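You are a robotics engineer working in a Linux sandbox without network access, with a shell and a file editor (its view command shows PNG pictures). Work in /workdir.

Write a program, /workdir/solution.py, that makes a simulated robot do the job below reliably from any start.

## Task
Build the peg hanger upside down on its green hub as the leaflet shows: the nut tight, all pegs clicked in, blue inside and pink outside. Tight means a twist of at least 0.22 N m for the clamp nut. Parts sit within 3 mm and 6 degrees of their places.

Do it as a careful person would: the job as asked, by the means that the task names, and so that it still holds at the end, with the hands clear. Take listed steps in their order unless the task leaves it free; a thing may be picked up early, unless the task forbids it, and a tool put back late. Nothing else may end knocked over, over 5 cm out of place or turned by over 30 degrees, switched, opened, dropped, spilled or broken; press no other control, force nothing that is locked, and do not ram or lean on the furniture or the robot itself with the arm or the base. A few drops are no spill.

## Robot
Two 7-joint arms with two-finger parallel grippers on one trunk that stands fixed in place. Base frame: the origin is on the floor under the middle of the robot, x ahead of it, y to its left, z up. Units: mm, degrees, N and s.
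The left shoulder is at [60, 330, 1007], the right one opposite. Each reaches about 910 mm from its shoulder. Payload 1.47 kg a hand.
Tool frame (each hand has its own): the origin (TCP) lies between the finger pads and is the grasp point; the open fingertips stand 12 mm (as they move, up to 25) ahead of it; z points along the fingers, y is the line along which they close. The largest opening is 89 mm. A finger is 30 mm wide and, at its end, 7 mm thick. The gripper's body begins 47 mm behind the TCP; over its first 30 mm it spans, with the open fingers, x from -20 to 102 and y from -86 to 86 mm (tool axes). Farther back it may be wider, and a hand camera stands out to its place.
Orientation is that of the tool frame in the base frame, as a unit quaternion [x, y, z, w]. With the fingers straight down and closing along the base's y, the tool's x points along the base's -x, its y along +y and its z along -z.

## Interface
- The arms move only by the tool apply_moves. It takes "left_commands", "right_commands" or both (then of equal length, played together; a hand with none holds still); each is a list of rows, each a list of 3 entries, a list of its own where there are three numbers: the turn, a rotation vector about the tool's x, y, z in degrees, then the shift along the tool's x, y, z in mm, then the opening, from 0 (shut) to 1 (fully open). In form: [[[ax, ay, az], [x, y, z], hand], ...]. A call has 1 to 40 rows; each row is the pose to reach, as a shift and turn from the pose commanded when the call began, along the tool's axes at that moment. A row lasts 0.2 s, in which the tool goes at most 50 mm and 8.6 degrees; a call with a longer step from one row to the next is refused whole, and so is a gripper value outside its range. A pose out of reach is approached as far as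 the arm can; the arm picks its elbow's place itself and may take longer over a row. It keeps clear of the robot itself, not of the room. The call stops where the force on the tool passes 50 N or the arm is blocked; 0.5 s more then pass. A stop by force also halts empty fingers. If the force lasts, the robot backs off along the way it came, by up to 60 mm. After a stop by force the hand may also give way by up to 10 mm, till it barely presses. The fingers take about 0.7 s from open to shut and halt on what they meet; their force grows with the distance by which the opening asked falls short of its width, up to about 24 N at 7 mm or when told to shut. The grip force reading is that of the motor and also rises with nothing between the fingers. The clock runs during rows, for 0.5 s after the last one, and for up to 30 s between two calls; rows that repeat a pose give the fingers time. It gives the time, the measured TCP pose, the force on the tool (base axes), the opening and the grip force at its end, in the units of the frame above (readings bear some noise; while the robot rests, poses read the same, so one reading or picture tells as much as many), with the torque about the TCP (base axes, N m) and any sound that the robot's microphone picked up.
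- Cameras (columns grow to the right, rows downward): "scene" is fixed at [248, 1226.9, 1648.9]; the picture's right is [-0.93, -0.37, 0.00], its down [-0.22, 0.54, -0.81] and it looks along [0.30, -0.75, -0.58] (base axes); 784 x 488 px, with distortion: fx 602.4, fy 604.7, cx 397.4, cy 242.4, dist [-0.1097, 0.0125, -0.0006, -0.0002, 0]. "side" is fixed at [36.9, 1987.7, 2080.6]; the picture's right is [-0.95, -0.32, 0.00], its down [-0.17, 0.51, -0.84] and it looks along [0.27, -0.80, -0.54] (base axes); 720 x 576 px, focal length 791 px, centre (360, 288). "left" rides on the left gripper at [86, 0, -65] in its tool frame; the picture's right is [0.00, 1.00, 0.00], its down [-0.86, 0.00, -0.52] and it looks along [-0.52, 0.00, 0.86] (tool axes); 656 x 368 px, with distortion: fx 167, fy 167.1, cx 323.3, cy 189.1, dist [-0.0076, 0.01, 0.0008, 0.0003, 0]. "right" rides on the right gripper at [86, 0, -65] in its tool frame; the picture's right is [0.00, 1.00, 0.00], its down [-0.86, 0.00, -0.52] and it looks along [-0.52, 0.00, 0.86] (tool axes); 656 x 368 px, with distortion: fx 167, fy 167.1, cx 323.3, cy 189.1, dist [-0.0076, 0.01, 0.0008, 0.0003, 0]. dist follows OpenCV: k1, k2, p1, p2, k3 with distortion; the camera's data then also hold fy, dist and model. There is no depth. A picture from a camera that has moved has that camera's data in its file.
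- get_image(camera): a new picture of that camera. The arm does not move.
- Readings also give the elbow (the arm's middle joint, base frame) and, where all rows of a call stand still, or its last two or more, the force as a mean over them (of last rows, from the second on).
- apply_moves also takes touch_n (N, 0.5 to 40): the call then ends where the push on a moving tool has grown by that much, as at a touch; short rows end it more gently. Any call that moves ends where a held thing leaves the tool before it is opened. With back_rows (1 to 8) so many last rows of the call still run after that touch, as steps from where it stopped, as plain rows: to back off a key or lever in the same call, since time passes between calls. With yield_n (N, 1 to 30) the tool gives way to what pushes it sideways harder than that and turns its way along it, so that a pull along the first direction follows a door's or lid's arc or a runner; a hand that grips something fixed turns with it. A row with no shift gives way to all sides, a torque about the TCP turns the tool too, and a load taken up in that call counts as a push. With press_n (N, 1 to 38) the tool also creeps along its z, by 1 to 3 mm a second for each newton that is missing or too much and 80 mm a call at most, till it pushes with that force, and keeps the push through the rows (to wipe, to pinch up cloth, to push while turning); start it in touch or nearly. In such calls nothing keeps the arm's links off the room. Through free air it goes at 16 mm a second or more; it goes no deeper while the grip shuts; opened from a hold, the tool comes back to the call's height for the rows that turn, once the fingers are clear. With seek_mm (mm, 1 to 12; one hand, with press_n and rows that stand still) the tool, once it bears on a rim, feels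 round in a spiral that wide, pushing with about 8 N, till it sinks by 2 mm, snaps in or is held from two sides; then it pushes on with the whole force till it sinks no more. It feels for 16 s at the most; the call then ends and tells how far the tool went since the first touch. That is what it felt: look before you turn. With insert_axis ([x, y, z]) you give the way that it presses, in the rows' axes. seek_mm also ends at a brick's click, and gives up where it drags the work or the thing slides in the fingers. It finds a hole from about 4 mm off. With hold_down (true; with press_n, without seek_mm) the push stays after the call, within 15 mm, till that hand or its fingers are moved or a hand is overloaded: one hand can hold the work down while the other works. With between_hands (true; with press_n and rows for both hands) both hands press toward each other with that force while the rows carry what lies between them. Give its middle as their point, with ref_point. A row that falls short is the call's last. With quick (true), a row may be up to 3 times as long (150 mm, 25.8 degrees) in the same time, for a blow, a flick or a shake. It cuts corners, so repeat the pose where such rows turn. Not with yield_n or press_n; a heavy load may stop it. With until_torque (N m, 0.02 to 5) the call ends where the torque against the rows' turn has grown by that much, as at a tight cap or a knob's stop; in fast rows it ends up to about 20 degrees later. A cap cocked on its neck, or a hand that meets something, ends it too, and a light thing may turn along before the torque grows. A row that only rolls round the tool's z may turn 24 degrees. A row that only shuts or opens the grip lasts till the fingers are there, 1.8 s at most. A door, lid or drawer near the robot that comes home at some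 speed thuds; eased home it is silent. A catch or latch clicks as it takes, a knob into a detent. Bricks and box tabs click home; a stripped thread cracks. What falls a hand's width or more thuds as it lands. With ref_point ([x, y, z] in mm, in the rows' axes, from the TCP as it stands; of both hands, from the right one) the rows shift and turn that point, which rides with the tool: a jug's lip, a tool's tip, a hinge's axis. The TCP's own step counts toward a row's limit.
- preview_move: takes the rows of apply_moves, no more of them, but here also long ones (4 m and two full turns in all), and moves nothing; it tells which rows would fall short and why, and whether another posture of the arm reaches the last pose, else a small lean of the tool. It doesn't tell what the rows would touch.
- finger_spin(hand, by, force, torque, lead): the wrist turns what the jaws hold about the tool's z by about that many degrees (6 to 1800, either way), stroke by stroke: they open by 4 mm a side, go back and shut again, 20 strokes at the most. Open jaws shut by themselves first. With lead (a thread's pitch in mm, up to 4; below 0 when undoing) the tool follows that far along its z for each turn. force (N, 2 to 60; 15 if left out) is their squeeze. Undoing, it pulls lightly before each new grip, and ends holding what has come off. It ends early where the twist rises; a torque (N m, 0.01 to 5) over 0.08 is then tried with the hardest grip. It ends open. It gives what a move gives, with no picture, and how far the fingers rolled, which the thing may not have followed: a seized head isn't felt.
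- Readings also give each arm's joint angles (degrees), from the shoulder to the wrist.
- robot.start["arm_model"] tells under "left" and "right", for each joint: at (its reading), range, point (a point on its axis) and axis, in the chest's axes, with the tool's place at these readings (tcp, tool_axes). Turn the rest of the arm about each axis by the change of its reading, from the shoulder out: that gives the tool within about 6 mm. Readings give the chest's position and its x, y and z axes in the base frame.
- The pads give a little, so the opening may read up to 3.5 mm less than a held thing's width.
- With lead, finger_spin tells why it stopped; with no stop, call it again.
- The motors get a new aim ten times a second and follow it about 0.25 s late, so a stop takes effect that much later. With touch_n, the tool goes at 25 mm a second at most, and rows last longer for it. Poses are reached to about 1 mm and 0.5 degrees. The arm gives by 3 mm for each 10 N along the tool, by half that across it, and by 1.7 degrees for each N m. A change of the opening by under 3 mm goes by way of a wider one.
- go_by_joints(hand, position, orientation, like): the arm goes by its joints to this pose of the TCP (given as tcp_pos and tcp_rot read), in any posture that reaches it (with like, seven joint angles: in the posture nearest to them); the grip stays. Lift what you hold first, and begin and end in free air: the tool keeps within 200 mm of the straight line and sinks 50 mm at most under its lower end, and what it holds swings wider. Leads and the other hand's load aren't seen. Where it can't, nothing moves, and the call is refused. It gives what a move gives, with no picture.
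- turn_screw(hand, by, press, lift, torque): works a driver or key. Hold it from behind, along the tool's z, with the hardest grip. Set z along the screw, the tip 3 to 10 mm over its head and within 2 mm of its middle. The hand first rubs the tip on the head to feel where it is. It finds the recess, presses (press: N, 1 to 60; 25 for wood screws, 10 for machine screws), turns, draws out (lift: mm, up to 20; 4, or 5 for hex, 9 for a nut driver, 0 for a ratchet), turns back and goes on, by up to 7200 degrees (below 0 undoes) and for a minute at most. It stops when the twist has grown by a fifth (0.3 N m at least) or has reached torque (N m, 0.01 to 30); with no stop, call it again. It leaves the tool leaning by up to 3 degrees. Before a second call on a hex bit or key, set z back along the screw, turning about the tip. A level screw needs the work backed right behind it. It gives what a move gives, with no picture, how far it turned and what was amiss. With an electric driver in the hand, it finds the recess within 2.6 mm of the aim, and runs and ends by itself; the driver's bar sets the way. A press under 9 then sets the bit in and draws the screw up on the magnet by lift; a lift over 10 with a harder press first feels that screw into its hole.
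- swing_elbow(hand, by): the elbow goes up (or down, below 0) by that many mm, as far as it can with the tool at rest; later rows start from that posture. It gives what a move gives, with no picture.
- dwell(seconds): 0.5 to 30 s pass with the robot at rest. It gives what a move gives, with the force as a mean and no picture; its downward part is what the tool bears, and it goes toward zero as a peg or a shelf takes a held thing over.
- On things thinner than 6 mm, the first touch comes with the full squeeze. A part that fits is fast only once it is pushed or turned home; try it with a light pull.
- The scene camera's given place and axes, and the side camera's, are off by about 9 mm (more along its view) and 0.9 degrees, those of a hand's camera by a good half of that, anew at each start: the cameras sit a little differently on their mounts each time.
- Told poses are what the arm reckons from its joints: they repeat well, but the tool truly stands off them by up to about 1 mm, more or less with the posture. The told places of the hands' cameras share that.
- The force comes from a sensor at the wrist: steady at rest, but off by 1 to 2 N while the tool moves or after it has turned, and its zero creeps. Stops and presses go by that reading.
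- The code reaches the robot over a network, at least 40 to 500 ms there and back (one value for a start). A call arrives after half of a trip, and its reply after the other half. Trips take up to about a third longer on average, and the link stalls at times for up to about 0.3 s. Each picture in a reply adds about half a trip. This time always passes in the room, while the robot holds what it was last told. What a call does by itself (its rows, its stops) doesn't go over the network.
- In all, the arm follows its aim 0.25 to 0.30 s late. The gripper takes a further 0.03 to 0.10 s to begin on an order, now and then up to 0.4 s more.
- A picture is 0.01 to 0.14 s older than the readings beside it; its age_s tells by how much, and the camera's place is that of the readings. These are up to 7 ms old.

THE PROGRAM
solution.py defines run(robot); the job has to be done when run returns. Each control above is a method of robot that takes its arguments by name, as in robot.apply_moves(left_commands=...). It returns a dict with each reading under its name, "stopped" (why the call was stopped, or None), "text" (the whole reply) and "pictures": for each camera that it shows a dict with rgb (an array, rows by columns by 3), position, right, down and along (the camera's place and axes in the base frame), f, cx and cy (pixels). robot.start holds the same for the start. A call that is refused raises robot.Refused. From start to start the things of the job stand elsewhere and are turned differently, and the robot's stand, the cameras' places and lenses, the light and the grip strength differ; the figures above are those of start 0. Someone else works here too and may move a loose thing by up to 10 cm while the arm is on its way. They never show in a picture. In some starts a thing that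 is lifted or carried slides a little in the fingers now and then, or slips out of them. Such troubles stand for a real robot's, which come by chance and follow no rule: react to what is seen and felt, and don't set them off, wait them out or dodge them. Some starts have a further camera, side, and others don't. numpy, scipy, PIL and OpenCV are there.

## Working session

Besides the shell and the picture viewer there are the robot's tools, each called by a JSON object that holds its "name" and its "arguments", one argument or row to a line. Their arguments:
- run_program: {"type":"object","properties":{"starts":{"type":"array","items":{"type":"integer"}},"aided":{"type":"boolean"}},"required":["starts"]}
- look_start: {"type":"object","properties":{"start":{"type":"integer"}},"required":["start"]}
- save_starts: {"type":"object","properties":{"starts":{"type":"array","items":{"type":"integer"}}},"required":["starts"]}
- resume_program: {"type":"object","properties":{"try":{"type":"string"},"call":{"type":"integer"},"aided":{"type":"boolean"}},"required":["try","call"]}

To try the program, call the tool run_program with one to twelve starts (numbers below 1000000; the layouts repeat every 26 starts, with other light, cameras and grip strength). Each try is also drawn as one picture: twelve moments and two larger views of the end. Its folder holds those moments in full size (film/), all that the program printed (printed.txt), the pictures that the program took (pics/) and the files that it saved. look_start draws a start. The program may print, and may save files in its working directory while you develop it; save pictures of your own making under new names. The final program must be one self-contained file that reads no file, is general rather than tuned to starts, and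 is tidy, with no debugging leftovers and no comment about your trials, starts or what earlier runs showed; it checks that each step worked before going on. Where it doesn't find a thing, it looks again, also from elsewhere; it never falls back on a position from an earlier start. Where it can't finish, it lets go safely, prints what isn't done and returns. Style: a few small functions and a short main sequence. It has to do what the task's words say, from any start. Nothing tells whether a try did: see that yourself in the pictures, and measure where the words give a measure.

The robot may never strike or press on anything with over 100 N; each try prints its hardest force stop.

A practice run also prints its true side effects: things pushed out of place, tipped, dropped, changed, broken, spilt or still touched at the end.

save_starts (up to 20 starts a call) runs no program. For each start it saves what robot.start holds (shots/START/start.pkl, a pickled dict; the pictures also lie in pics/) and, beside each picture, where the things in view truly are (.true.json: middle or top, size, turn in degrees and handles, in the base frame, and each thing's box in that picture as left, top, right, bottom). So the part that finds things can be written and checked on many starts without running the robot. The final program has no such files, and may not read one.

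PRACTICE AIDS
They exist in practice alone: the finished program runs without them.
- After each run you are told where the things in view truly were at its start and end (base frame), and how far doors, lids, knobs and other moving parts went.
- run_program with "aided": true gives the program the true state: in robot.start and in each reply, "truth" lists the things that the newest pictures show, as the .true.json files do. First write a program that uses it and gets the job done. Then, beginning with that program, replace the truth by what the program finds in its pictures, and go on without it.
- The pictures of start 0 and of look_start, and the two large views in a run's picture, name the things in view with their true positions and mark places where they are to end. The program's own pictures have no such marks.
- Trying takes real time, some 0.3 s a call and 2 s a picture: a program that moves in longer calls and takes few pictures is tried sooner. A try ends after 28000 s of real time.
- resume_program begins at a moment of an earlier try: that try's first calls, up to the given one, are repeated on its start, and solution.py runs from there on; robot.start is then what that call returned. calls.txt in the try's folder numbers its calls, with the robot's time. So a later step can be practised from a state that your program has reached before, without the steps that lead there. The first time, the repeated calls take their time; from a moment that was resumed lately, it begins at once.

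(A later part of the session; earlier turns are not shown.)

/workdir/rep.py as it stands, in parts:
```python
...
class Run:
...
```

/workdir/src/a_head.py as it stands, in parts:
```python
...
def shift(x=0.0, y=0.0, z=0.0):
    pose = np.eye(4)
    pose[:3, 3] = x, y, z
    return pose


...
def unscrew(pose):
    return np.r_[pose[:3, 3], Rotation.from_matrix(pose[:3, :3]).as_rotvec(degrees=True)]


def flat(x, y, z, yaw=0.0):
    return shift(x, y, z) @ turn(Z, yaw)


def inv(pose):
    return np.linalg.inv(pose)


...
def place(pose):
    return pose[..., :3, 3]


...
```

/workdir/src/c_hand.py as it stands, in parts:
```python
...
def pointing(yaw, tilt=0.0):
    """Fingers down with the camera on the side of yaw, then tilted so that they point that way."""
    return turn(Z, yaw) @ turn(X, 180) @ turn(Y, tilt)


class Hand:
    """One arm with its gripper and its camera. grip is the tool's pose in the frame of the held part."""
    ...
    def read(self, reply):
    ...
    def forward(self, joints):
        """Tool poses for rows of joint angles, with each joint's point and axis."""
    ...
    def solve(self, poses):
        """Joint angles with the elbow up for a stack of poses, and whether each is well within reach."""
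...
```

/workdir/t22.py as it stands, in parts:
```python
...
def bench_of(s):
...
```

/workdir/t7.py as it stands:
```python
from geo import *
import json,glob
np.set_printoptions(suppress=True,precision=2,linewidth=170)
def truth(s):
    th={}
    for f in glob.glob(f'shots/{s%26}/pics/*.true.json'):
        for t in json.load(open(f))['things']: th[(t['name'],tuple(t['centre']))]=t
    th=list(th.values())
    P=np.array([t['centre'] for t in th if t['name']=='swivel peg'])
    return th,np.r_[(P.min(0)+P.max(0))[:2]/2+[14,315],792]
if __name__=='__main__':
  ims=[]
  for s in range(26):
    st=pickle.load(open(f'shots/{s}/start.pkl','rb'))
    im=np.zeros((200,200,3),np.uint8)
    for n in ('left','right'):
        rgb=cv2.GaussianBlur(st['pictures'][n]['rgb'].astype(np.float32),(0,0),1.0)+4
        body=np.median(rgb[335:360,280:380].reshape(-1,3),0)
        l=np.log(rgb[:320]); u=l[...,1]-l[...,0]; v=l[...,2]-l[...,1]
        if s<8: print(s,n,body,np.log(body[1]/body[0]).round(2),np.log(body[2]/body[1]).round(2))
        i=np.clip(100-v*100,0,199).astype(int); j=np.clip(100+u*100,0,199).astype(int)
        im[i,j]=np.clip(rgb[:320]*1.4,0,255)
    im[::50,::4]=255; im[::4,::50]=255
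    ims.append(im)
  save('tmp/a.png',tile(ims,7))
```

```bash
cd /workdir && cat src/g_plan.py src/h_steps.py
```

```text
# ---------------------------------------------------------------- planning

class Kind:
    """How a kind of part is held.

    A grip is a cost and a frame on the part that lies back mm ahead of the TCP. A slant is a cost, a swivel,
    a roll and an opening: the hand comes down turned by so much, and the closing fingers turn the part into
    the grip. The hand takes a last look from hover mm over a pick, and goes straight for clear mm over a goal.
    """

    def __init__(self, grips, slants, back, width, hover, clear, spread):
        self.costs, self.frames = (np.array(column) for column in zip(*sorted(grips, key=lambda grip: grip[0])))
        self.grips, self.slants, self.back = self.frames @ shift(z=-back), sorted(slants), back
        self.width, self.opening, self.hover, self.clear, self.spread = width, self.slants[0][3], hover, clear, spread

    def picks(self, pose, swivel, roll, opening):
        frames = pose @ self.frames
        frames[:, :3, :3] = turn(Z, swivel)[:3, :3] @ frames[:, :3, :3]
        return shift(z=(opening / 2 + 4) * sine(roll)) @ frames @ turn(X, roll) @ shift(z=-self.back)


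def both_ways(*angles):
    return sorted({sign * angle for angle in angles for sign in (1, -1)})


KINDS = {
    "arm": Kind([(abs(x - 52) / 20 + abs(tilt) / 8 + 2 * (side == 0), shift(x, 0, 2.5 + 15 * sine(tilt)) @ pointing(side, tilt))
                 for x in range(2, 143, 10) for side in (0, 180) for tilt in both_ways(0, 12, 24, 36) + [48, 58]],
                [(abs(swivel) / 4 + abs(roll) / 2, swivel, roll, {0: 28, 15: 36, 30: 48, 45: 64}[abs(swivel)])
                 for swivel in both_ways(0, 15, 30, 45) for roll in both_ways(0, 5, 10)],
                back=FINGERTIP, width=18, hover=28, clear=25, spread=(4, 3, 0, 0, 0, 2)),
    "nut": Kind([(tilt / 4, shift(z=6.5 + 15 * sine(tilt)) @ pointing(0, tilt)) for tilt in range(0, 51, 10)],
                [(abs(swivel) / 90, swivel, 0, 46) for swivel in range(-180, 180, 15)],
                back=FINGERTIP, width=33, hover=32, clear=17, spread=(4, 4, 0, 0, 0, 0)),
    **dict.fromkeys(SOCKETS, Kind(
        [(abs(z - 54) / 5 + abs(tilt) / 8, shift(z=z) @ pointing(side, tilt))
         for z in (47, 54, 62, 72) for side in (0, 180) for tilt in both_ways(0, 8, 16, 24, 32) + [40, 48]],
        [(abs(swivel) / 4, swivel, 0, 26 + abs(swivel) // 5) for swivel in both_ways(0, 15, 30)],
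        back=0, width=12, hover=60, clear=55, spread=(3, 3, 0, 0, 0, 0)))}
RISE = 80
EXITS = [(np.zeros(2), 0)] + [(way * ring(heading)[:2], yaw) for yaw in (0, 25, -25, 50, -50)
                              for way in range(20, 121, 20) for heading in range(0, 360, 30)]

# A goal is a place on a host part: its pose in the host's frame, and the (cost, yaw) turns that it allows.
Goal = namedtuple("Goal", "host offset turns")
Pick = namedtuple("Pick", "cost hand part grip opening route")


def way_out(hand, part, pick, grip, body, tops, floor):
    """The hand's route from a pick to free air; a part that lies under the jig is drawn out sideways."""
    shape, lifted, tip = SHAPES[part.kind][::3], shift(z=15) @ pick, shift(*apply(pick, FINGERTIP * Z))
    for way, yaw in EXITS:
        out = shift(*way) @ tip @ turn(Z, yaw) @ inv(tip) @ lifted
        if tops.room(out @ inv(grip), shape) > 0:
            line = np.array([lifted @ screw(step) for step in np.linspace(0, unscrew(inv(lifted) @ out), 14)])
            if not way.any() or (floor.room(line[3:] @ inv(grip), shape) > 0 and all(tops.room(pose, body) > 1.5 for pose in line[::-1])
                                 and hand.reaches(line, RISE - 15).all()):
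                return np.array([pick, lifted, out, shift(z=RISE - 15) @ out])


def pick_options(bench, part):
    """The cheapest way to take a part up, for each hand and grip that has one."""
    kind, tops, floor, found = KINDS[part.kind], bench.heights(part), bench.heights(part, under=45), {}
    for hand, (cost, swivel, roll, opening) in itertools.product(bench.hands, kind.slants):
        todo = np.array([i for i in range(len(kind.grips)) if (hand, i) not in found], int)
        if len(kind.grips) - len(todo) > 40:
            continue
        picks = kind.picks(part.pose, swivel, roll, opening)
        for i in todo[hand.reaches(picks[todo], RISE)]:
            if tops.room(picks[i], gripper(opening)) < 1:
                continue
            if swivel and part.kind == "arm":
                pivot = shift(*place(part.pose @ kind.frames[i]))
                if floor.room(pivot @ turn(Z, np.linspace(0, swivel, 7)) @ inv(pivot) @ part.pose, SHAPES["arm"]) < -1:
                    continue
            route = way_out(hand, part, picks[i], kind.grips[i], gripper(opening), tops, floor)
            if route is not None:
                found[hand, i] = Pick(cost + kind.costs[i], hand, part, kind.grips[i], opening, route)
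    return found


def place_options(bench, name, goal, skipped=None):
    """The cheapest turn of a goal, as (cost, offset), for each hand and grip that can put a part there."""
    kind, tops, found = KINDS[name], bench.heights(skipped), {}
    usable = np.arange(1 if name == "nut" else len(kind.grips))
    for hand, (cost, yaw) in itertools.product(bench.hands, sorted(goal.turns)):
        todo = np.array([i for i in usable if (hand, i) not in found], int)
        tools = goal.host.pose @ goal.offset @ turn(Z, yaw) @ kind.grips
        for i in todo[hand.reaches(tools[todo], kind.clear)]:
            if tops.room(tools[i], gripper(kind.opening)) > -2:
                found[hand, i] = cost, goal.offset @ turn(Z, yaw)
    return found


def direct(picks, places):
    """The cheapest (cost, pick, offset) that takes a part to a goal in one go; offset is None if there is none."""
    ways = [(pick.cost + places[key][0], pick, places[key][1]) if key in places else (pick.cost + 40, pick, None)
            for key, pick in picks.items()]
    return min(ways, key=lambda way: way[0], default=(1000, None, None))


def next_move(bench, name, goals):
    """Shares the goals out among the loose parts, and gives the pick, the goal and the offset to begin with."""
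    parts = bench.loose(name)
    places = [place_options(bench, name, goal) for goal in goals]
    ways = [[direct(picks, options) for options in places] for picks in (pick_options(bench, part) for part in parts)]
    costs = np.reshape([[way[0] for way in row] for row in ways], (len(parts), len(goals)))
    pairs = [(i, j) for i, j in zip(*linear_sum_assignment(costs ** 1.5)) if ways[i][j][1]]
    if not pairs:
        raise Trouble(f"no {name} part is found within reach")
    i, j = min(pairs, key=lambda pair: apart(parts[pair[0]].pose @ shift(66.5), bench.hub.pose) if name == "arm" else -costs[pair])
    return ways[i][j][1], goals[j], ways[i][j][2]


def free_spot(bench, hand, goals):
    """A pose on the bare table where the held part can be put down, and best be taken on to one of the goals."""
    part, kind, tops = hand.held, KINDS[hand.held.kind], bench.heights(hand.held)
    shape, around = SHAPES[part.kind], np.array([shift(*20 * ring(heading)[:2], 1) for heading in range(0, 360, 60)])
    places = [place_options(bench, part.kind, goal, part) for goal in goals]
    spots = [point for point in plane(place(bench.hub.pose)[:2], (200, 500), bench.table, 40).reshape(-1, 3)
             if bench.from_edge(point) > np.ptp(shape[:, 0]) / 2 + 30]
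    found = []
    for point in sorted(spots, key=lambda point: point[0] + 0.5 * abs(point[1] - hand.pose[1, 3] / 2)):
        poses = shift(*point) @ turn(Z, np.arange(0, 360, 20)) @ shift(-shape[:, 0].mean())
        for pose in poses[hand.reaches(poses @ hand.grip, RISE)]:
            if tops.room(around @ pose, shape) > 0 and tops.room(around @ pose @ hand.grip, gripper(kind.opening)) > 0:
                picks = pick_options(bench, Part(part.kind, pose))
                found.append((min((direct(picks, options)[0] for options in places), default=0), pose))
                break
        if found and (found[-1][0] < 5 or len(found) > 20):
            break
    return min(found, key=lambda way: way[0], default=(0, None))[1]


# ---------------------------------------------------------------- steps

TIGHT, PITCH = 0.3, 1.25


def close_in(bench, hand, part, pick, opening):
    """Brings the hand over a pick and takes a last look; gives the shift by which the part stands off."""
    kind = KINDS[part.kind]
    bench.travel(hand, shift(z=RISE) @ pick, shift(z=kind.hover) @ pick, opening=opening)
    seen, met = measure([bench.hide(hand.picture(), hand, part)], part.pose, part.kind, kind.spread)
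    note("last look", part.kind, unscrew(inv(part.pose) @ seen), met, part=seen, kind=part.kind)
    if met[0] < 0.2:
        raise Trouble(f"the {part.kind} part isn't where it was")
    error, part.pose = seen @ inv(part.pose), seen
    return error


def grasp(hand, part, pick, grip):
    if hand.move(shift(z=KINDS[part.kind].hover - 8) @ pick, pick, step=4, touch_n=5):
        raise Trouble("the fingers met something on their way down")
    hand.move(opening=0)
    if abs(hand.width - KINDS[part.kind].width) > 3.5:
        hand.move(opening=hand.width + KINDS[part.kind].opening / 2)
        raise Trouble(f"the fingers didn't get hold of the {part.kind} part")
    hand.held, hand.grip = part, grip @ screw(unscrew(inv(pick) @ hand.pose) * [1, 0, 1, 0, 1, 0])


def take(bench, pick):
    route = close_in(bench, pick.hand, pick.part, pick.route[0], pick.opening) @ pick.route
    grasp(pick.hand, pick.part, route[0], pick.grip)
    if pick.hand.move(*route[1:], step=10):
        raise Trouble("the part caught on something")


def let_go(hand):
    kind, hand.held = KINDS[hand.held.kind], None
    hand.move(opening=kind.opening)
    hand.move(shift(z=kind.clear) @ hand.pose, step=15)


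def check_grip(bench, hand, picture):
    """Measures anew how the held part sits between the pads."""
    part, pads = hand.held, hand.pose @ shift(z=15)
    if part.kind == "arm":
        guesses = np.array([part.pose @ shift(way) for way in (0, -6, 6, -12, 12)])
        seen, met = best_fit([bench.hide(picture, hand, part)], guesses, part.kind, (3, 1, 1, 0, 1, 1), pads)
        note("in hand", unscrew(inv(pads) @ seen @ inv(part.pose) @ pads), met, part=seen, kind="arm")
        hand.grip, part.pose = inv(seen) @ hand.pose, seen


def aim(bench, hand, goal, offset):
    """Brings the held part just over its goal and measures both; gives the tool's pose that would seat it."""
    kind, tool = KINDS[hand.held.kind], goal.host.pose @ offset @ hand.grip
    bench.travel(hand, shift(z=kind.clear) @ tool, shift(z=min(kind.clear, 20)) @ tool)
    picture = hand.picture()
    check_grip(bench, hand, picture)
    spread = (0.7, 0.7, 0, 0, 0, 0.3 * (goal.host.kind == "arm"))
    host, met = measure([bench.hide(picture, hand, goal.host)], goal.host.pose, goal.host.kind, spread)
    note("host", unscrew(inv(goal.host.pose) @ host), met)
    return host @ offset @ hand.grip


def over(hand, tool):
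    return hand.pose[2, 3] - tool[2, 3]


def seat_arm(hand, tool):
    hand.move(shift(z=14) @ tool, shift(z=-1) @ tool, step=2, touch_n=3)
    if over(hand, tool) > 2.5:
        hand.press(3, seek_mm=3)
    if over(hand, tool) > 2.5:
        return False
    hand.move(tool, step=1)
    return True


def seat_nut(hand, tool):
    """Sets the nut on the stud and screws it down till it is tight."""
    hand.move(shift(z=14) @ tool, tool, step=2, touch_n=3)
    nut, hand.held = hand.held, None
    for _ in range(6):
        hand.read(hand.robot.finger_spin(hand=hand.name, by=720, force=20, torque=TIGHT, lead=PITCH))
        if "rose to the torque" in hand.text:
            break
    hand.held, nut.pose = nut, tool @ inv(hand.grip)
    return "rose to the torque" in hand.text


def seat_peg(hand, tool):
    """Pushes the peg into its socket till it clicks."""
    hand.move(shift(z=11) @ tool, shift(z=-4) @ tool, step=1, touch_n=5)
    if "snap" not in hand.text and over(hand, tool) > 4:
        hand.press(4, seek_mm=3)
    for force in (7, 12):
        if "snap" not in hand.text and over(hand, tool) < 4:
            hand.press(force, rest=5)
    return "snap" in hand.text


SEAT = {"arm": seat_arm, "nut": seat_nut, "blue": seat_peg, "pink": seat_peg}


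def set_aside(bench, hand, goals):
    """Puts the held part down on the table, where it can be taken with a better grip."""
    spot = free_spot(bench, hand, goals)
    if spot is None:
        raise Trouble("there is no room to put the part down")
    bench.travel(hand, shift(z=RISE) @ spot @ hand.grip, shift(z=20) @ spot @ hand.grip)
    check_grip(bench, hand, hand.picture())
    hand.move(shift(z=10) @ spot @ hand.grip, shift(z=-6) @ spot @ hand.grip, step=2, touch_n=3)
    hand.held.pose = spot
    let_go(hand)


def deliver(bench, hand, goal, offset):
    """Seats the held part at its goal, lets go and looks whether it sits there."""
    part = hand.held
    for _ in range(3):
        if SEAT[part.kind](hand, aim(bench, hand, goal, offset)):
            break
        hand.move(shift(z=20) @ hand.pose, step=10)
    else:
        return False
    part.pose, part.mounted = goal.host.pose @ offset, True
    let_go(hand)
    seen, met = measure([bench.hide(hand.picture(), hand, part)], part.pose, part.kind, (1, 1, 2, 0, 0, 2 * (part.kind == "arm")))
    note("left", unscrew(inv(part.pose) @ seen), met, part=seen, kind=part.kind)
    return True


def mount(bench, name, goals):
    """Fills all the goals with loose parts of one kind."""
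    for _ in range(len(goals) + 5):
        try:
            pick, goal, offset = next_move(bench, name, goals)
            note("PLAN", name, pick=pick, goal=None if offset is None else goal.host.pose @ offset)
            take(bench, pick)
            if offset is not None and deliver(bench, pick.hand, goal, offset):
                goals = [other for other in goals if other is not goal]
            else:
                set_aside(bench, pick.hand, goals)
        except Trouble as trouble:
            print(f"Looking again: {trouble}.")
            note("TROUBLE", trouble)
            if any(hand.held for hand in bench.hands):
                raise
            bench.survey()
            note("survey", parts=bench.parts)
        if not goals:
            return
    raise Trouble(f"{len(goals)} {name} part(s) couldn't be fitted")


def measure_arms(bench, arms):
    """Measures the arms on the hub from above."""
    hand = min(bench.hands, key=lambda hand: apart(hand.pose, bench.hub.pose))
    pictures = [bench.view(hand, place(bench.hub.pose), yaw, 170, 0) for yaw in (-80, 0, 80)]
    for arm in arms:
        clear = [bench.hide(picture, hand, arm) for picture in pictures]
        seen, met = best_fit(clear, arm.pose @ turn(Z, [-2.5, 0, 2.5]), "arm", (0.5, 0.5, 0, 0, 0, 2))
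        note("arm", unscrew(inv(arm.pose) @ seen), met, part=seen, kind="arm")
        arm.pose = seen


def straighten(bench, arm, goal):
    """Turns an arm that the nut has dragged aside back onto its spoke."""
    kind, straight = KINDS["arm"], goal.host.pose @ goal.offset
    for _ in range(3):
        if abs(bearing((inv(straight) @ arm.pose)[:3, 0])) < 0.7:
            return
        hand, i = min(place_options(bench, "arm", goal, arm), key=lambda key: kind.costs[key[1]] - kind.frames[key[1], 0, 3] / 12)
        close_in(bench, hand, arm, arm.pose @ kind.grips[i], kind.opening)
        grasp(hand, arm, arm.pose @ kind.grips[i], kind.grips[i])
        hand.move(straight @ kind.grips[i], step=1)
        let_go(hand)
        arm.pose, met = measure([bench.hide(hand.picture(), hand, arm)], straight, "arm", (0.3, 0.3, 0, 0, 0, 2))
        note("straightened", unscrew(inv(straight) @ arm.pose), met, part=arm.pose, kind="arm")


def build(bench):
    bench.survey(bench.find_hub())
    bench.mark_rack()
    note("survey", unscrew(bench.hub.pose), [hand.mount for hand in bench.hands], parts=bench.parts)
    pins = [Goal(bench.hub, spoke @ shift(PIN_RADIUS), [(0, 0)]) for spoke in SPOKES]
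    mount(bench, "arm", pins)
    mount(bench, "nut", [Goal(bench.hub, shift(z=ARM_TOP), [(abs(yaw) / 90, yaw) for yaw in range(-180, 180, 15)])])
    arms = [part for part in bench.parts if part.kind == "arm" and part.mounted]
    measure_arms(bench, arms)
    for pin in pins:
        straighten(bench, min(arms, key=lambda arm: apart(arm.pose, pin.host.pose @ pin.offset)), pin)
    turns = [(abs(yaw) / 3, yaw + side) for yaw in both_ways(0, 20, 45, 70) for side in (0, 180)]
    for colour, along in SOCKETS.items():
        mount(bench, colour, [Goal(arm, shift(along, 0, BOSS_TOP - STEM + 0.5), turns) for arm in arms])


def run(robot):
    bench = Bench(robot)
    try:
        build(bench)
        print("The peg hanger is built.")
    except (Trouble, robot.Refused) as trouble:
        print(f"The hanger isn't finished: {trouble}.")
    bench.park(*bench.hands)
```

```bash
cd /workdir && cat tmp/spy.py rep.py t25.py t22.py build.sh geo.py; ls runs
```

```text
import pickle, time as _time, traceback
np.set_printoptions(suppress=True, precision=1, linewidth=200)
class Spy:
    """dev only: logs every call"""
    KNOWN = ('t:', 'left_', 'right_', 'chest', 'left joints', 'right joints')
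    def __init__(s, robot):
        s.robot, s.start, s.n, s.out, s.pics, s.Refused = robot, robot.start, 0, open('trace.txt', 'w'), [], robot.Refused
        s.clock = _time.process_time(); s.truth = None; s.states = []; s.last = robot.start
    def note(s, *a): print('   #', *a, file=s.out, flush=True)
    def __getattr__(s, name):
        def call(**k):
            cpu = _time.process_time() - s.clock
            hand = k.get('hand') or k.get('camera') or ('left' if 'left_commands' in k else 'right')
            rows = k.get(hand + '_commands')
            opts = {a: np.round(b, 2).tolist() for a, b in k.items() if a not in ('hand', 'camera', 'orientation', 'like', 'insert_axis', 'position') and 'commands' not in a}
            try: r = getattr(s.robot, name)(**k)
            except Exception as e:
                print('REFUSED', name, hand, k.get('position'), opts, e, file=s.out, flush=True); raise
            s.n += 1
            if name == 'get_image':
                s.truth = r.get('truth')
                s.pics.append(dict(n=s.n, hand=hand, pic=r['pictures'][hand], truth=r.get('truth'), state=_state()))
                print(s.n, 'pic', hand, len(s.pics) - 1, f'cpu {cpu:.1f}' if cpu > 1 else '', file=s.out, flush=True)
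            else:
                extra = [l.split('; the commanded')[0].replace('the force on the tool changed by as much as was asked', 'TOUCH')[:200] for l in r['text'].split('\n') if not l.startswith(s.KNOWN)]
                print(s.n, r.get('t'), name[:5], hand[0], f'{len(rows)}r' if rows else '', opts or '', r.get(hand + '_tcp_pos'), 'F', r.get(hand + '_ft_force'), 'w', r.get(hand + '_grip_width'), extra or '', f'cpu {cpu:.1f}' if cpu > 1 else '', file=s.out, flush=True)
            s.clock = _time.process_time()
            return r
        return call
BENCH = []
_init = Bench.__init__
def _init2(s, robot): _init(s, robot); BENCH.append(s)
Bench.__init__ = _init2
def _state():
    if not BENCH: return None
    b = BENCH[0]
    return dict(hub=b.hub and b.hub.pose, table=b.table, parts=[(p.kind, p.pose.copy(), p.mounted) for p in b.parts],
                hands=[dict(pose=h.pose, width=h.width, mount=h.mount, balance=h.balance, grip=h.grip, held=b.parts.index(h.held) if h.held in b.parts else None) for h in b.hands])
def _err(pose, kind):
    if not SPY.truth: return ''
    name, c = {'arm': ('hanger arm', (66.5, 0, 7)), 'nut': ('clamp nut', (0, 0, 11))}.get(kind, ('swivel peg', (0, 0, 40.3)))
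    c = apply(pose, c); th = [t for t in SPY.truth if t['name'] == name]
    if not th: return 'no truth'
    t = min(th, key=lambda t: np.linalg.norm(c - t['centre']))
    return f"ERR {c - t['centre']} yaw {(bearing(pose[:3, 0]) - t.get('yaw', 0) + 180) % 360 - 180:.1f} tilt {t.get('tilt')}"
def note(*a, part=None, kind=None, pick=None, goal=None, parts=None):
    a = [np.round(x, 2).tolist() if isinstance(x, np.ndarray) else x for x in a]
    if part is not None: a.append(_err(part, kind))
    if pick is not None:
        k = KINDS[pick.part.kind]; g = pick.grip; f = g @ shift(z=k.back)
        a += [pick.hand.name, 'at', place(pick.part.pose), 'grip', place(f), 'tilt', round(np.degrees(np.arcsin(g[0, 2]))), 'side', int(g[0, 0] < 0) * 180, 'slant', unscrew(pick.route[0] @ inv(pick.part.pose @ g))[3:], 'exit', place(pick.route[2]) - place(pick.route[1]), 'goal', None if goal is None else np.r_[place(goal), bearing(goal[:3, 0])]]
    if parts is not None: a += ['\n     ' + '; '.join(f"{p.kind} {np.r_[place(p.pose)[:2], bearing(p.pose[:3, 0])].round().astype(int).tolist()}" for p in parts if not p.mounted)]
    SPY.note(*a)
_run = run
def run(robot):
    global SPY
    SPY = Spy(robot)
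    try: _run(SPY)
    except Exception: SPY.note(traceback.format_exc()); raise
    finally:
        if BENCH: pickle.dump(dict(fixed=BENCH[0].fixed.astype(np.float32), tall=getattr(BENCH[0], 'tall', None), outline=BENCH[0].outline), open('fixed.pkl', 'wb'))
        pickle.dump(SPY.pics, open('pics.pkl', 'wb'))
# replay helper: pictures of a run with the program's state at that moment
from dev import *
load_src(globals(),'a','b','c','d','e','f','g')
def note(*a,**k): pass
load_src(globals(),'h')
from off import overlay as _o
import off,time
class FH: pass
class Run:
    def __init__(s,name):
        s.dir=glob.glob(f'runs/{name}*')[0]; s.P=pickle.load(open(s.dir+'/pics.pkl','rb')); s.F=pickle.load(open(s.dir+'/fixed.pkl','rb'))
        s.final=s.P[-1]['state']
    def at(s,i):
        p=s.P[i]; st=p['state']; k=int(p['hand']=='right'); h=FH(); h.__dict__.update(st['hands'][k]); h.name=p['hand']
        h.balance,h.mount=s.final['hands'][k]['balance'],s.final['hands'][k]['mount']
        b=Bench.__new__(Bench); b.hub=Part('hub',s.final['hub']); b.table=s.final['table']; b.fixed=s.F['fixed']; b.tall=s.F['tall']; b.outline=s.F['outline']; b.parts=[]
        for kind,pose,m in st['parts']: q=Part(kind,pose); q.mounted=m; b.parts.append(q)
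        h.held=None if h.held is None else b.parts[h.held]
        return b,h,Picture(p['pic'],h),p['truth']
def overlay(p,items,k=3,box=None,reach=1.2):
    off.PIECES,off.find_edges=PIECES,find_edges
    return _o(p,items,k,box,reach)
from rep import *
import sys
r=Run(sys.argv[1]); idx=eval(sys.argv[2]); A=[r.at(i) for i in idx]; b=A[-1][0]; t=time.time()
hidden=np.concatenate([apply(b.hub.pose,JIG)]+[p.points() for p in b.parts if p.mounted]); clear=[a[2].without(hidden) for a in A]
pts=plane(place(b.hub.pose)[:2]+[50,50],(330,720),b.table); o=find_table(clear,pts); print(o[:,0].min(0),o[:,0].max(0))
for k in COUNTS: print(k,[np.r_[place(p)[:2],bearing(p[:3,0])].round().astype(int).tolist() for p in find_parts(clear,pts,k)],round(time.time()-t,1))
im=np.dstack([from_above(clear,pts+12*Z,'white')*.5+.5,from_above(clear,pts+4*Z,'green')*.5+.5,np.zeros(pts.shape[:2])])
H=Heights(b.tall,720); im[...,2]=(H.map[H.cells(pts)]-720)/280
save('tmp/a.png',cv2.resize((im[::-1,::-1]*255).astype(np.uint8),None,fx=1.5,fy=1.5))
# offline dry run of the planner on true layouts
from dev import *
load_src(globals(),'a','b','c','d','e','f','g')
import time,sys
COL='blue blue pink blue blue blue pink pink pink pink'.split()  # by (x, y): near first, right row first
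COL=['blue','blue','pink','pink','blue','blue','blue','pink','pink','pink']
def bench_of(s):
    class R: start=pickle.load(open(f'shots/{s}/start.pkl','rb'))
    R.start.setdefault('stopped',None); R.start.setdefault('text','')
    b=Bench(R); th,h=truth(s); hub=flat(h[0]+.5,h[1],793.5); b.hub,b.table=Part('hub',hub),720.
    for t in th:
        c=t['centre']
        if t['name']=='hanger arm': b.parts.append(Part('arm',flat(c[0],c[1],720,t['yaw'])@shift(-66.5)))
        if t['name']=='clamp nut': b.parts.append(Part('nut',flat(c[0],c[1],720)))
    pg=sorted({tuple(t['centre'][:2]) for t in th if t['name']=='swivel peg'}); rc=place(hub)[:2]-[14.5,315]
    for k,(dx,dy) in enumerate(itertools.product(range(-96,97,48),(-30,30))): b.parts.append(Part(COL[k],flat(rc[0]+dx,rc[1]+dy,727)))
    pad=solid((-32,32,-32,32,0,16))
    b.fixed=np.concatenate([apply(hub,JIG)]+[pad+[*place(p.pose)[:2],720] for p in b.parts if p.kind in SOCKETS])
    x,y=place(hub)[:2]; b.outline=np.float32([[x-220,y-620],[x+450,y-620],[x+450,y+680],[x-220,y+680]])[:,None]
    return b
def goals_of(b,name):
    if name=='arm': return [Goal(b.hub,k@shift(PIN_RADIUS),[(0,0)]) for k in SPOKES]
    if name=='nut': return [Goal(b.hub,shift(z=12),[(abs(y)/90,y) for y in range(-180,180,15)])]
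    return [Goal(p,shift(SOCKETS[name],0,5.5),[(abs(y)/3,y+h) for y in both_ways(0,20,45,70) for h in(0,180)]) for p in b.parts if p.kind=='arm']
def desc(pick):
    k=KINDS[pick.part.kind]; g=pick.grip; f=g@shift(z=k.back); tilt=np.degrees(np.arccos(np.clip(-g[2,2],-1,1)))
    d=unscrew(pick.route[0]@inv(pick.part.pose@g))[3:]; ex=apart(pick.route[1],pick.route[2])
    return f"{pick.hand.name[0]}{f[0 if pick.part.kind=='arm' else 2,3]:.0f}"+(f"t{tilt:.0f}" if tilt>1 else '')+(f"w{d[2]:.0f}" if abs(d[2])>5 and pick.part.kind!='nut' else '')+(f"r{np.hypot(*d[:2]):.0f}" if np.hypot(*d[:2])>1 else '')+(f"x{ex:.0f}" if ex else '')
if __name__=='__main__':
  for s in map(int,sys.argv[1:]):
    b=bench_of(s); t=time.time(); line=f'{s} {place(b.hub.pose)[:2].round()}'
    for name in COUNTS:
        goals=goals_of(b,name); line+=' |'
        for _ in range(9):
            if not goals: break
            try: pick,goal,off=next_move(b,name,goals)
            except Trouble as e: line+=' FAIL'; break
            line+=' '+desc(pick); h=pick.hand
            if off is None:
                h.held,h.grip,h.pose=pick.part,pick.grip,pick.route[-1]; pick.part.pose=h.pose@inv(h.grip); p=free_spot(b,h,goals); h.held=None
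                if p is None: line+='NOSPOT'; break
                pick.part.pose=p; line+=f'>{(place(p)-place(b.hub.pose))[:2].round()}'
            else:
                pick.part.pose=goal.host.pose@off; pick.part.mounted=True; goals=[g for g in goals if g is not goal]
                y=abs((bearing(off[:3,0])+90)%180-90)
                if name in SOCKETS and y>1: line+=f'y{y:.0f}'
    print(line,f'{time.time()-t:.0f}s',flush=True)
#!/bin/bash
# usage: build.sh parts... -> solution.py
cd /workdir; : > solution.py
for p in "$@"; do if [ -f "$p" ]; then cat "$p" >> solution.py; else cat src/${p}_*.py >> solution.py; fi; done
python -m py_compile solution.py
import numpy as np, cv2, pickle
from scipy.spatial.transform import Rotation as Rot
class Cam:
    def __init__(s, pic, dp=(0,0,0), dr=(0,0,0)):
        s.rgb = pic['rgb']
        R = np.array([pic['right'], pic['down'], pic['along']], float).T
        u,_,v = np.linalg.svd(R); R = u@v
        s.p = np.array(pic['position'], float) + R @ np.array(dp, float)
        s.R = R @ Rot.from_rotvec(dr, degrees=True).as_matrix()
        s.f = np.array([pic['f'], pic.get('fy', pic['f'])]); s.c = np.array([pic['cx'], pic['cy']])
        s.k = np.array(pic.get('dist', np.zeros(5)), float)
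    def distort(s, x, y):
        k1,k2,p1,p2,k3 = s.k; r2 = x*x+y*y
        g = 1+r2*(k1+r2*(k2+r2*k3))
        return x*g+2*p1*x*y+p2*(r2+2*x*x), y*g+p1*(r2+2*y*y)+2*p2*x*y
    def project(s, P):
        q = (np.asarray(P, float)-s.p) @ s.R
        z = np.maximum(q[...,2], 1e-3)
        x,y = s.distort(np.clip(q[...,0]/z,-2.6,2.6), np.clip(q[...,1]/z,-2.6,2.6))
        return np.stack([x,y],-1)*s.f+s.c
    def ray(s, uv):
        d = (np.asarray(uv, float)-s.c)/s.f; x = d.copy()
        for _ in range(30):
            x = x+0.7*(d-np.stack(s.distort(x[...,0],x[...,1]),-1))
        v = np.concatenate([x, np.ones_like(x[...,:1])],-1) @ s.R.T
        return v/np.linalg.norm(v,axis=-1,keepdims=True)
    def on(s, uv, z):
        v = s.ray(uv); return s.p+v*((z-s.p[2])/v[...,2:])
    def sample(s, P, interp=cv2.INTER_CUBIC):
        uv = s.project(P).astype(np.float32)
        return cv2.remap(s.rgb, uv[...,0], uv[...,1], interp)
    def ortho(s, x0,x1,y0,y1,z,res):
        X,Y = np.meshgrid(np.arange(x0,x1,res), np.arange(y0,y1,res), indexing='ij')
        return s.sample(np.stack([X,Y,np.full_like(X,z)],-1))
def save(fn, im): cv2.imwrite(fn, np.ascontiguousarray(im[...,::-1]))
def tile(ims, cols):
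    h=max(i.shape[0] for i in ims); w=max(i.shape[1] for i in ims)
    W=np.zeros((h*((len(ims)+cols-1)//cols), w*cols,3),np.uint8)
    for k,i in enumerate(ims):
        if i.ndim==2: i=np.dstack([i]*3)
        W[(k//cols)*h:(k//cols)*h+i.shape[0],(k%cols)*w:(k%cols)*w+i.shape[1]]=i
    return W
003_start0
004_start0
005_start0
005_start11
005_start12
005_start22
005_start3
005_start7
006_start0
007_start0
008_start0
009_start0
010_start0
011_start0
012_start0
013_start0
014_start0
015_start0
016_start0
016_start1
016_start11
016_start12
016_start16
016_start2
016_start20
016_start22
016_start23
016_start3
016_start7
016_start9
```

View /workdir/start0/pics/000_scene.png

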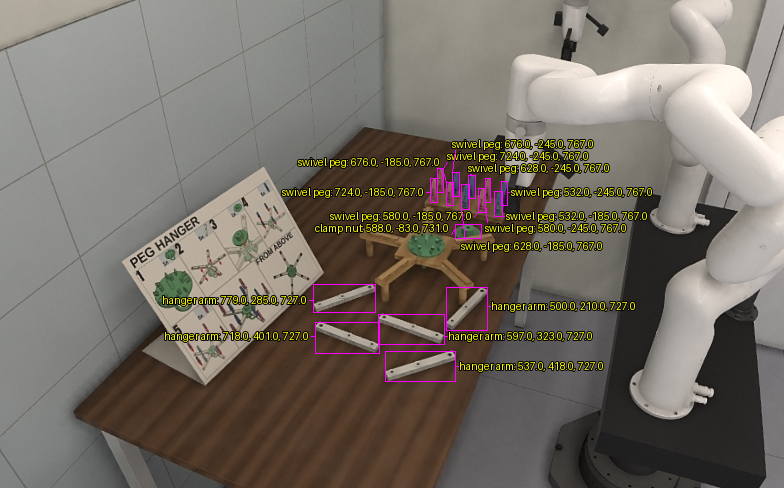

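```bash
cd /workdir && for s in 0 1 3 7 9 11 20 22; do echo "== $s"; grep -B3 -A2 REFUSED runs/016_start$s/trace.txt | cut -c1-260 | head -14; done; ls runs/016_start0
```

```text
== 0
735 1679.6 go_by r   [516.6, -55.1, 936.9] F [-0.1, 0.2, -0.3] w 26.2  
736 1681.5 apply r 6r  [517.6, -55.9, 833.0] F [-0.2, 0.2, -0.5] w 26.2  
737 pic right 165 
REFUSED go_by_joints right [330.2, -520.1, 1057.1] {} it found no way there; nothing moved
738 1686.2 go_by r   [330.2, -520.0, 1057.4] F [-0.1, 0.6, -0.3] w 26.2  
== 1
88 193.4 apply l 1r  [755.8, 219.9, 751.8] F [0.0, 0.0, -0.1] w 18.0  
89 198.4 apply l 21r  [804.6, 319.3, 832.7] F [-0.4, 0.7, -0.3] w 18.0  
90 199.7 apply l 2r  [805.0, 319.1, 878.4] F [-0.6, 0.5, -0.5] w 18.0  
REFUSED go_by_joints left [708.6657095836765, 50.45860880219424, 877.7] {} it found no way there; nothing moved
91 203.8 go_by l   [329.6, 519.9, 1056.6] F [0.3, -0.2, -0.4] w 18.0  
== 3
     arm [217, -252, -90]; nut [693, 10, 0]; blue [476, -295, -3]; blue [428, -295, -3]; blue [428, -235, 2]; blue [332, -295, 1]; blue [332, -235, 3]; pink [524, -295, 0]; pink [524, -235, 0]; pink [476, -235, 2]; pink [379, -295, -1]; pink [379, -234, -8]
   # PLAN arm left at [ 217.2 -252.4  719.3] grip [52.   0.   2.5] tilt 0 side 180 slant [ 0. -0. -0.] exit [0. 0. 0.] goal [451.   24.4 792.8 -72. ]
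199 361.8 go_by r   [330.5, -520.0, 1056.8] F [0.0, 0.0, -0.3] w 28.2  cpu 4.3
REFUSED go_by_joints left [217.36744455529524, -304.3555484957981, 825.8488769093938] {} it found no way there; nothing moved
== 7
72 143.6 apply l 1r  [597.8, 188.6, 750.7] F [0.0, 0.1, 0.0] w 18.0  
73 146.4 apply l 10r  [600.0, 188.3, 830.1] F [0.1, -0.1, -0.2] w 18.0  
74 147.7 apply l 2r  [599.4, 188.1, 889.8] F [0.1, 0.0, -0.5] w 18.0  
REFUSED go_by_joints left [761.2888840148221, 0.03494705983749952, 890.1] {} it found no way there; nothing moved
75 151.7 go_by l   [330.1, 519.8, 1057.0] F [0.0, -0.4, -0.6] w 18.0  
== 9
334 620.0 go_by r   [622.0, -274.1, 866.2] F [-0.3, 0.0, 0.0] w 88.9  
335 pic right 117 
336 626.0 apply r 2r  [621.7, -274.5, 926.1] F [-0.8, -0.4, -0.1] w 88.9  cpu 4.8
REFUSED go_by_joints right [711.4977095596503, -27.68487371204575, 926.2] {} it found no way there; nothing moved
337 628.8 go_by r   [329.8, -520.2, 1056.3] F [-1.0, 0.0, 0.2] w 88.9  
== 11
     arm [868, 228, 174]; arm [833, 285, 91]; arm [753, 113, 177]; arm [525, 282, -13]; nut [658, -468, 0]; blue [678, -344, -3]; blue [678, -284, 2]; blue [582, -344, 6]; blue [726, -344, -3]; blue [581, -284, -1]; pink [629, -344, -1]; pink [774, -344, 0]; p
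   # PLAN arm left at [753.4 112.9 720.2] grip [72.   0.   2.5] tilt 0 side 180 slant [-5.   0.3  0. ] exit [-51.1  29.8   0. ] goal [670.7  16.8 793.7 144. ]
156 312.2 apply l 3r  [556.4, 134.9, 903.1] F [-0.3, -0.4, 0.2] w 0.0  cpu 15.8
REFUSED go_by_joints left [681.6312577974394, 119.12520248184919, 903.165477192428] {} it found no way there; nothing moved
157 316.1 go_by l   [329.3, 520.4, 1057.2] F [0.0, -0.1, 0.5] w 0.0  
== 20
277 634.4 apply r 1r  [678.0, -243.9, 780.6] F [0.0, -0.8, 0.2] w 12.4  
278 637.1 apply r 10r  [678.2, -244.6, 861.8] F [0.0, 0.2, -0.4] w 12.0  
279 638.4 apply r 2r  [678.9, -244.2, 890.9] F [-0.2, 0.0, -0.2] w 12.0  
REFUSED go_by_joints right [614.2588460935511, 158.22658540108685, 907.6000000000001] {} it found no way there; nothing moved
280 641.2 go_by r   [329.6, -519.4, 1056.6] F [0.0, 0.0, 0.1] w 12.0  
== 22
89 202.0 apply l 1r  [809.0, 266.2, 751.1] F [0.0, 0.1, -0.3] w 18.0  
90 206.7 apply l 19r  [723.3, 216.5, 831.3] F [0.1, -0.1, -0.2] w 18.0  
91 208.9 apply l 4r  [723.3, 217.1, 921.2] F [0.2, -0.1, -0.7] w 18.0  
REFUSED go_by_joints left [778.3646863875356, -49.99892380071875, 921.3] {} it found no way there; nothing moved
92 213.3 go_by l   [329.7, 520.2, 1056.9] F [0.2, -0.6, -1.0] w 18.0  
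calls.txt
film
film.png
fixed.pkl
pics
pics.pkl
printed.txt
solution.py
trace.txt
```

```bash
cd /workdir && tail -5 runs/016_start1/calls.txt | cut -c1-600; cat runs/016_start1/printed.txt; python - <<'E'
import pickle
s=pickle.load(open('shots/1/start.pkl','rb'))
print(s.keys()); print(s['arm_model']['left'])
E
```

```text
87 192.3 s apply_moves
88 193.4 s apply_moves
89 198.4 s apply_moves
90 199.7 s apply_moves
91 203.8 s go_by_joints
The hanger isn't finished: it found no way there; nothing moved.
dict_keys(['stopped', 'text', 't', 'left_tcp_pos', 'left_tcp_rot', 'left_ft_force', 'left_ft_torque', 'left_grip_width', 'left_grip_force', 'left_joint angles', 'left_elbow', 'right_tcp_pos', 'right_tcp_rot', 'right_ft_force', 'right_ft_torque', 'right_grip_width', 'right_grip_force', 'right_joint angles', 'right_elbow', 'chest position', 'chest axes', 'pictures', 'arm_model'])
{'at': [67.29, -17.45, -43.76, 113.23, -12.19, 79.78, -152.93], 'range': [[-175.0, 175.0], [-116.0, 118.0], [-175.0, 175.0], [-3.0, 181.0], [-175.0, 175.0], [-95.0, 178.0], [-175.0, 175.0]], 'point': [[60.0, 330.0, 0.0], [60.0, 330.0, 0.0], [26.1, 411.0, 279.5], [73.6, 391.7, 290.9], [393.1, 246.7, 304.7], [393.1, 246.7, 304.7], [460.8, 212.2, 207.7]], 'axis': [[0.0, 0.0, -1.0], [0.9225, 0.386, 0.0], [0.1157, -0.2766, -0.954], [0.4116, 0.8875, -0.2074], [-0.8763, 0.4479, 0.1773], [0.4552, 0.8904, 0.0004], [-0.0003, -0.0003, 1.0]], 'slides': [False, False, False, False, False, False, False], 'tcp': [460.8, 212.2, 57.9], 'tool_axes': [[-1.0, 0.0001, -0.0003], [0.0001, 1.0, 0.0003], [0.0003, 0.0003, -1.0]]}
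```

```bash
cd /workdir && grep -h REFUSED runs/01[0-5]*/trace.txt runs/00*/trace.txt 2>/dev/null | cut -c1-220 | head; for s in 1 7 22 20 11; do grep "PLAN" runs/016_start$s/trace.txt | tail -1 | cut -c1-250; done; cat dev.py | head -30
```

```text
REFUSED go_by_joints right {'position': [673.36, 4.22, 973.5]} it found no way there; nothing moved
REFUSED go_by_joints right {'position': [675.77, 5.05, 949.0]} it found no way there; nothing moved
   # PLAN arm left at [762.6 256.7 720.2] grip [52.   0.  11.3] tilt 36 side 180 slant [-0.6 -4.   2.9] exit [49.1 98.9  0. ] goal [670.5  50.3 793.7   0.2]
   # PLAN arm left at [578.3 224.7 720.2] grip [52.   0.   8.6] tilt 24 side 180 slant [ 0. -0. -0.] exit [0. 0. 0.] goal [720.3   0.2 793.7  -0.2]
   # PLAN arm left at [780.2 316.9 720.3] grip [72.   0.  11.3] tilt 36 side 180 slant [-0. -0.  0.] exit [-86.6 -50.    0. ] goal [720.2 -50.  793.8   0. ]
   # PLAN blue right at [ 677.4 -245.1  727.4] grip [ 0.  0. 54.] tilt -16 side 0 slant [0. 0. 0.] exit [0. 0. 0.] goal [613.8 158.4 799.4 164.3]
   # PLAN arm left at [753.4 112.9 720.2] grip [72.   0.   2.5] tilt 0 side 180 slant [-5.   0.3  0. ] exit [-51.1  29.8   0. ] goal [670.7  16.8 793.7 144. ]
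import pickle,json,glob,numpy as np,cv2
np.set_printoptions(suppress=True,precision=2,linewidth=170)
from geo import save,tile
from t7 import truth
def load_src(g,*names):
    for n in names:
        for f in sorted(glob.glob(f'src/{n}_*.py')): exec(compile(open(f).read(),f,'exec'),g)
def balance_of(rgb):
    b=np.median(rgb[335:360,280:380].reshape(-1,3),0); return b[1]/b
```

```bash
cd /workdir && cat > t26.py <<'E'
from rep import *
from t22 import bench_of
for s,pos,goal in [(1,[708.67,50.46,877.7],[670.5,50.3,793.7,.2]),(7,[761.29,0.03,890.1],[720.3,0.2,793.7,-.2]),(22,[778.36,-50,921.3],[720.2,-50,793.8,0])]:
    r=Run(f'016_start{s}'); st=r.final; b=bench_of(s); h=b.hands[0]
    p0=st['hands'][0]['pose']
    tilt={1:36,7:24,22:36}[s]
    R=flat(*goal)@pointing(180,-tilt); R[:3,3]=pos
    print(s,h.solve([p0,R]))
    print(R[:3,2])
E
OMP_NUM_THREADS=1 python t26.py
```

```text
1 (array([[  18.77,   17.14,    0.  ,  155.52,   -0.26,  -48.68,    0.14],
       [  24.33,   34.36,    0.  ,   96.15,  -42.37,   21.24, -119.36]]), array([ True,  True]))
[ 0.59  0.   -0.81]
7 (array([[  12.32,   26.55,    0.  ,  119.56,   47.1 ,   24.38,   90.09],
       [  27.7 ,   53.49,    0.  ,   57.24,  -14.49,   48.64, -144.87]]), array([ True,  True]))
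[ 0.41 -0.   -0.91]
22 (array([[  -2.17,   61.49,    0.  ,   61.67,   44.87,   47.57,   89.89],
       [  31.46,   56.46,    0.  ,   51.98,  -26.74,   42.98, -133.43]]), array([ True,  True]))
[ 0.59  0.   -0.81]
```

```bash
cd /workdir && cat > t26.py <<'E'
from rep import *
from t22 import bench_of
for s,start,pos,goal in [(1,[805.0, 319.1, 878.4],[708.67,50.46,877.7],[670.5,50.3,793.7,.2]),(7,[599.4, 188.1, 889.8],[761.29,0.03,890.1],[720.3,0.2,793.7,-.2]),(22,[723.3, 217.1, 921.2],[778.36,-50,921.3],[720.2,-50,793.8,0])]:
    r=Run(f'016_start{s}'); st=r.final; b=bench_of(s); h=b.hands[0]
    p0=st['hands'][0]['pose'].copy(); p0[:3,3]=start
    tilt={1:36,7:24,22:36}[s]
    R=flat(*goal)@pointing(180,-tilt); R[:3,3]=pos
    J=h.solve([p0,R])[0]; print(s,J)
    P=h.forward(np.linspace(*J,9))[0]
    print(place(P).T)
E
OMP_NUM_THREADS=1 python t26.py; grep -n "go_by" runs/016_start7/trace.txt | tail -3
```

```text
1 [[   1.64   40.4     0.     88.36  103.51   14.74 -113.77]
 [  24.33   34.36    0.     96.15  -42.37   21.24 -119.36]]
[[805.   801.59 794.43 783.76 770.27 754.98 739.02 723.39 708.67]
 [319.1  279.   238.91 200.25 164.19 131.4  101.97  75.35  50.46]
 [878.4  881.76 883.29 883.09 881.59 879.48 877.59 876.76 877.7 ]]
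7 [[  10.17   13.1     0.    119.29   32.16   35.94  105.37]
 [  27.7    53.49    0.     57.24  -14.49   48.64 -144.87]]
[[599.4  626.98 652.49 675.96 697.39 716.74 733.94 748.84 761.29]
 [188.1  164.76 141.09 117.27  93.41  69.65  46.08  22.83   0.03]
 [889.8  893.24 895.04 895.49 894.94 893.74 892.29 890.95 890.1 ]]
22 [[   2.37   29.92    0.     92.42   44.19   45.48   94.45]
 [  31.46   56.46    0.     51.98  -26.74   42.98 -133.43]]
[[723.3  733.37 743.33 752.98 761.93 769.64 775.45 778.62 778.36]
 [217.1  188.64 159.63 129.52  97.87  64.26  28.45  -9.66 -50.  ]
 [921.2  914.4  909.11 905.63 904.2  904.99 908.11 913.57 921.3 ]]
71:68 138.0 go_by l   [599.6, 187.9, 830.4] F [-0.2, 0.1, -0.1] w 88.8  
79:REFUSED go_by_joints left [761.2888840148221, 0.03494705983749952, 890.1] {} it found no way there; nothing moved
80:75 151.7 go_by l   [330.1, 519.8, 1057.0] F [0.0, -0.4, -0.6] w 18.0  
```

```bash
cd /workdir && cat > tmp/x1.py <<'E'

def run(robot):
    h = Hand(robot, "left")
    print(h.joints, place(h.pose))
    start, sj = h.pose.copy(), h.joints.copy()
    def go(pose, like=True, tag=''):
        k = dict(hand='left', position=place(pose).tolist(), orientation=Rotation.from_matrix(pose[:3,:3]).as_quat().tolist())
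        if like: k['like'] = h.solve(pose)[0][0].tolist()
        import time; t = time.time()
        try:
            r = robot.go_by_joints(**k); h.read(r); print(tag, 'OK', r['t'], h.joints, np.round(k.get('like', 0)), round(time.time()-t,1)); return True
        except robot.Refused as e:
            print(tag, 'NO', e, round(time.time()-t,1)); return False
    G = flat(761.29,0.03,890.1,-.2)@pointing(180,-24)
    d = unscrew(inv(h.pose)@G)
    print(robot.preview_move(left_commands=[[d[3:].tolist(), d[:3].tolist(), 0]])['text'][-400:])
    for i in range(4):
        if go(G, tag='same'): go(start, tag='back')
    for i in range(2):
        if go(G, False, tag='nolike'): go(start, tag='back')
    J = h.solve([start, G])[0]
    for f in (.3,.6,.8,1,1):
        go(h.forward((J[0]+f*(J[1]-J[0]))[None])[0][0], tag=f'via{f}')
    for i in range(3):
        if go(start, tag='back'): break
    for dz in (20,50):
        if go(shift(z=dz)@G, tag=f'up{dz}'): go(start, tag='back')
    for dx in (20,50,100):
        if go(shift(-dx)@G, tag=f'in{dx}'): go(start, tag='back')
E
./build.sh a b c tmp/x1.py
```

```text
(no output)
```

{"name": "resume_program", "arguments": {
  "try": "016_start7",
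  "call": 74,
  "aided": true
}}

```text
start 7: the program ran to its end; ended at 168 s after 25 calls; force stops 0; side effects: ph arm2 is still touched; picture: runs/017_start7/film.png
truly, at the start (base frame, mm): hanger arm middle [608.0, 346.0, 727.0], turned -7.0 degrees; hanger arm middle [869.0, 300.0, 727.0], turned 87.0 degrees; hanger arm middle [611.0, 167.0, 727.0], turned -60.0 degrees; hanger arm middle [732.0, 339.0, 727.0], turned 91.0 degrees; hanger arm middle [806.0, 216.0, 727.0], turned 77.0 degrees; swivel peg middle [582.0, -285.0, 767.0], turned 0.0 degrees; swivel peg middle [630.0, -285.0, 767.0], turned 0.0 degrees; swivel peg middle [678.0, -345.0, 767.0], turned 0.0 degrees; swivel peg middle [726.0, -285.0, 767.0], turned 0.0 degrees; swivel peg middle [582.0, -345.0, 767.0], turned 0.0 degrees; swivel peg middle [774.0, -345.0, 767.0], turned 0.0 degrees; swivel peg middle [678.0, -285.0, 767.0], turned 0.0 degrees; swivel peg middle [774.0, -285.0, 767.0], turned 0.0 degrees; swivel peg middle [726.0, -345.0, 767.0], turned 0.0 degrees; swivel peg middle [630.0, -345.0, 767.0], turned 0.0 degrees; clamp nut middle [573.0, 21.0, 731.0], turned 97.0 degrees
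truly, at the end (base frame, mm): hanger arm middle [608.0, 346.0, 727.0], turned -7.0 degrees; hanger arm middle [869.0, 300.0, 727.0], turned 87.0 degrees; hanger arm middle [687.0, 0.0, 866.0], turned 0.0 degrees; hanger arm middle [732.0, 339.0, 727.0], turned 91.0 degrees; hanger arm middle [806.0, 216.0, 727.0], turned 77.0 degrees; swivel peg middle [582.0, -285.0, 767.0], turned 0.0 degrees; swivel peg middle [630.0, -285.0, 767.0], turned 0.0 degrees; swivel peg middle [678.0, -345.0, 767.0], turned 0.0 degrees; swivel peg middle [726.0, -285.0, 767.0], turned 0.0 degrees; swivel peg middle [582.0, -345.0, 767.0], turned 0.0 degrees; swivel peg middle [774.0, -345.0, 767.0], turned 0.0 degrees; swivel peg middle [678.0, -285.0, 767.0], turned 0.0 degrees; swivel peg middle [774.0, -285.0, 767.0], turned 0.0 degrees; swivel peg middle [726.0, -345.0, 767.0], turned 0.0 degrees; swivel peg middle [630.0, -345.0, 767.0], turned 0.0 degrees; clamp nut middle [573.0, 21.0, 731.0], turned 97.0 degrees
[ 11.7  13.2  -1.7 119.   32.5  36.5 104.8] [599.3 188.1 890.1]
left hand would fall short: row 1 (row 1: joint 7 at its end (1 is at the shoulder); short by 18.0 mm and 4.0 degrees; another posture of the arm reaches the last pose)
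same NO it found no way there; nothing moved 0.3
same NO it found no way there; nothing moved 0.3
same NO it found no way there; nothing moved 0.3
same NO it found no way there; nothing moved 0.3
nolike NO it found no way there; nothing moved 0.8
nolike NO it found no way there; nothing moved 0.7
via0.3 OK 152.0 [ 14.6  25.4   1.  100.4  17.2  39.9  30.7] [ 15.  25.   0. 101.  18.  40.  30.] 1.4
via0.6 OK 154.4 [ 18.6  37.5   2.7  81.8   2.1  43.8 -43.9] [ 21.  37.   0.  82.   4.  44. -45.] 1.6
via0.8 OK 156.4 [ 23.3  45.7   1.4  69.1  -6.5  46.6 -94.4] [ 24.  45.   0.  70.  -5.  46. -95.] 1.2
via1 OK 158.5 [  27.2   53.7    1.    56.9  -16.    48.9 -143.9] [  28.   53.    0.   57.  -15.   49. -145.] 1.1
via1 OK 159.5 [  27.    53.4    1.3   57.5  -16.1   48.5 -144.3] [  28.   53.    0.   57.  -15.   49. -145.] 0.5
back NO it found no way there; nothing moved 0.3
back NO it found no way there; nothing moved 0.4
back NO it found no way there; nothing moved 0.6
up20 OK 161.3 [  26.9   52.7    1.7   55.6  -15.8   51.2 -145. ] [  28.   53.    0.   56.  -14.   51. -146.] 0.8
back NO it found no way there; nothing moved 0.3
up50 OK 162.8 [  26.9   52.2    2.2   51.3  -15.5   55.7 -146.1] [  28.   52.    0.   52.  -13.   55. -147.] 0.7
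back NO it found no way there; nothing moved 0.5
in20 OK 164.4 [  27.4   48.3    1.6   66.2  -17.6   45.2 -142. ] [  28.   48.    0.   66.  -16.   45. -143.] 0.7
back NO it found no way there; nothing moved 0.3
in50 OK 165.8 [  28.5   41.7    1.3   77.4  -19.1   41.1 -138.9] [  29.   42.    0.   77.  -18.   41. -140.] 0.7
back NO it found no way there; nothing moved 0.3
in100 OK 167.3 [  30.7   33.     0.8   91.5  -21.7   36.5 -133.8] [  31.   33.    0.   92.  -21.   36. -134.] 0.7
back NO it found no way there; nothing moved 0.3
```

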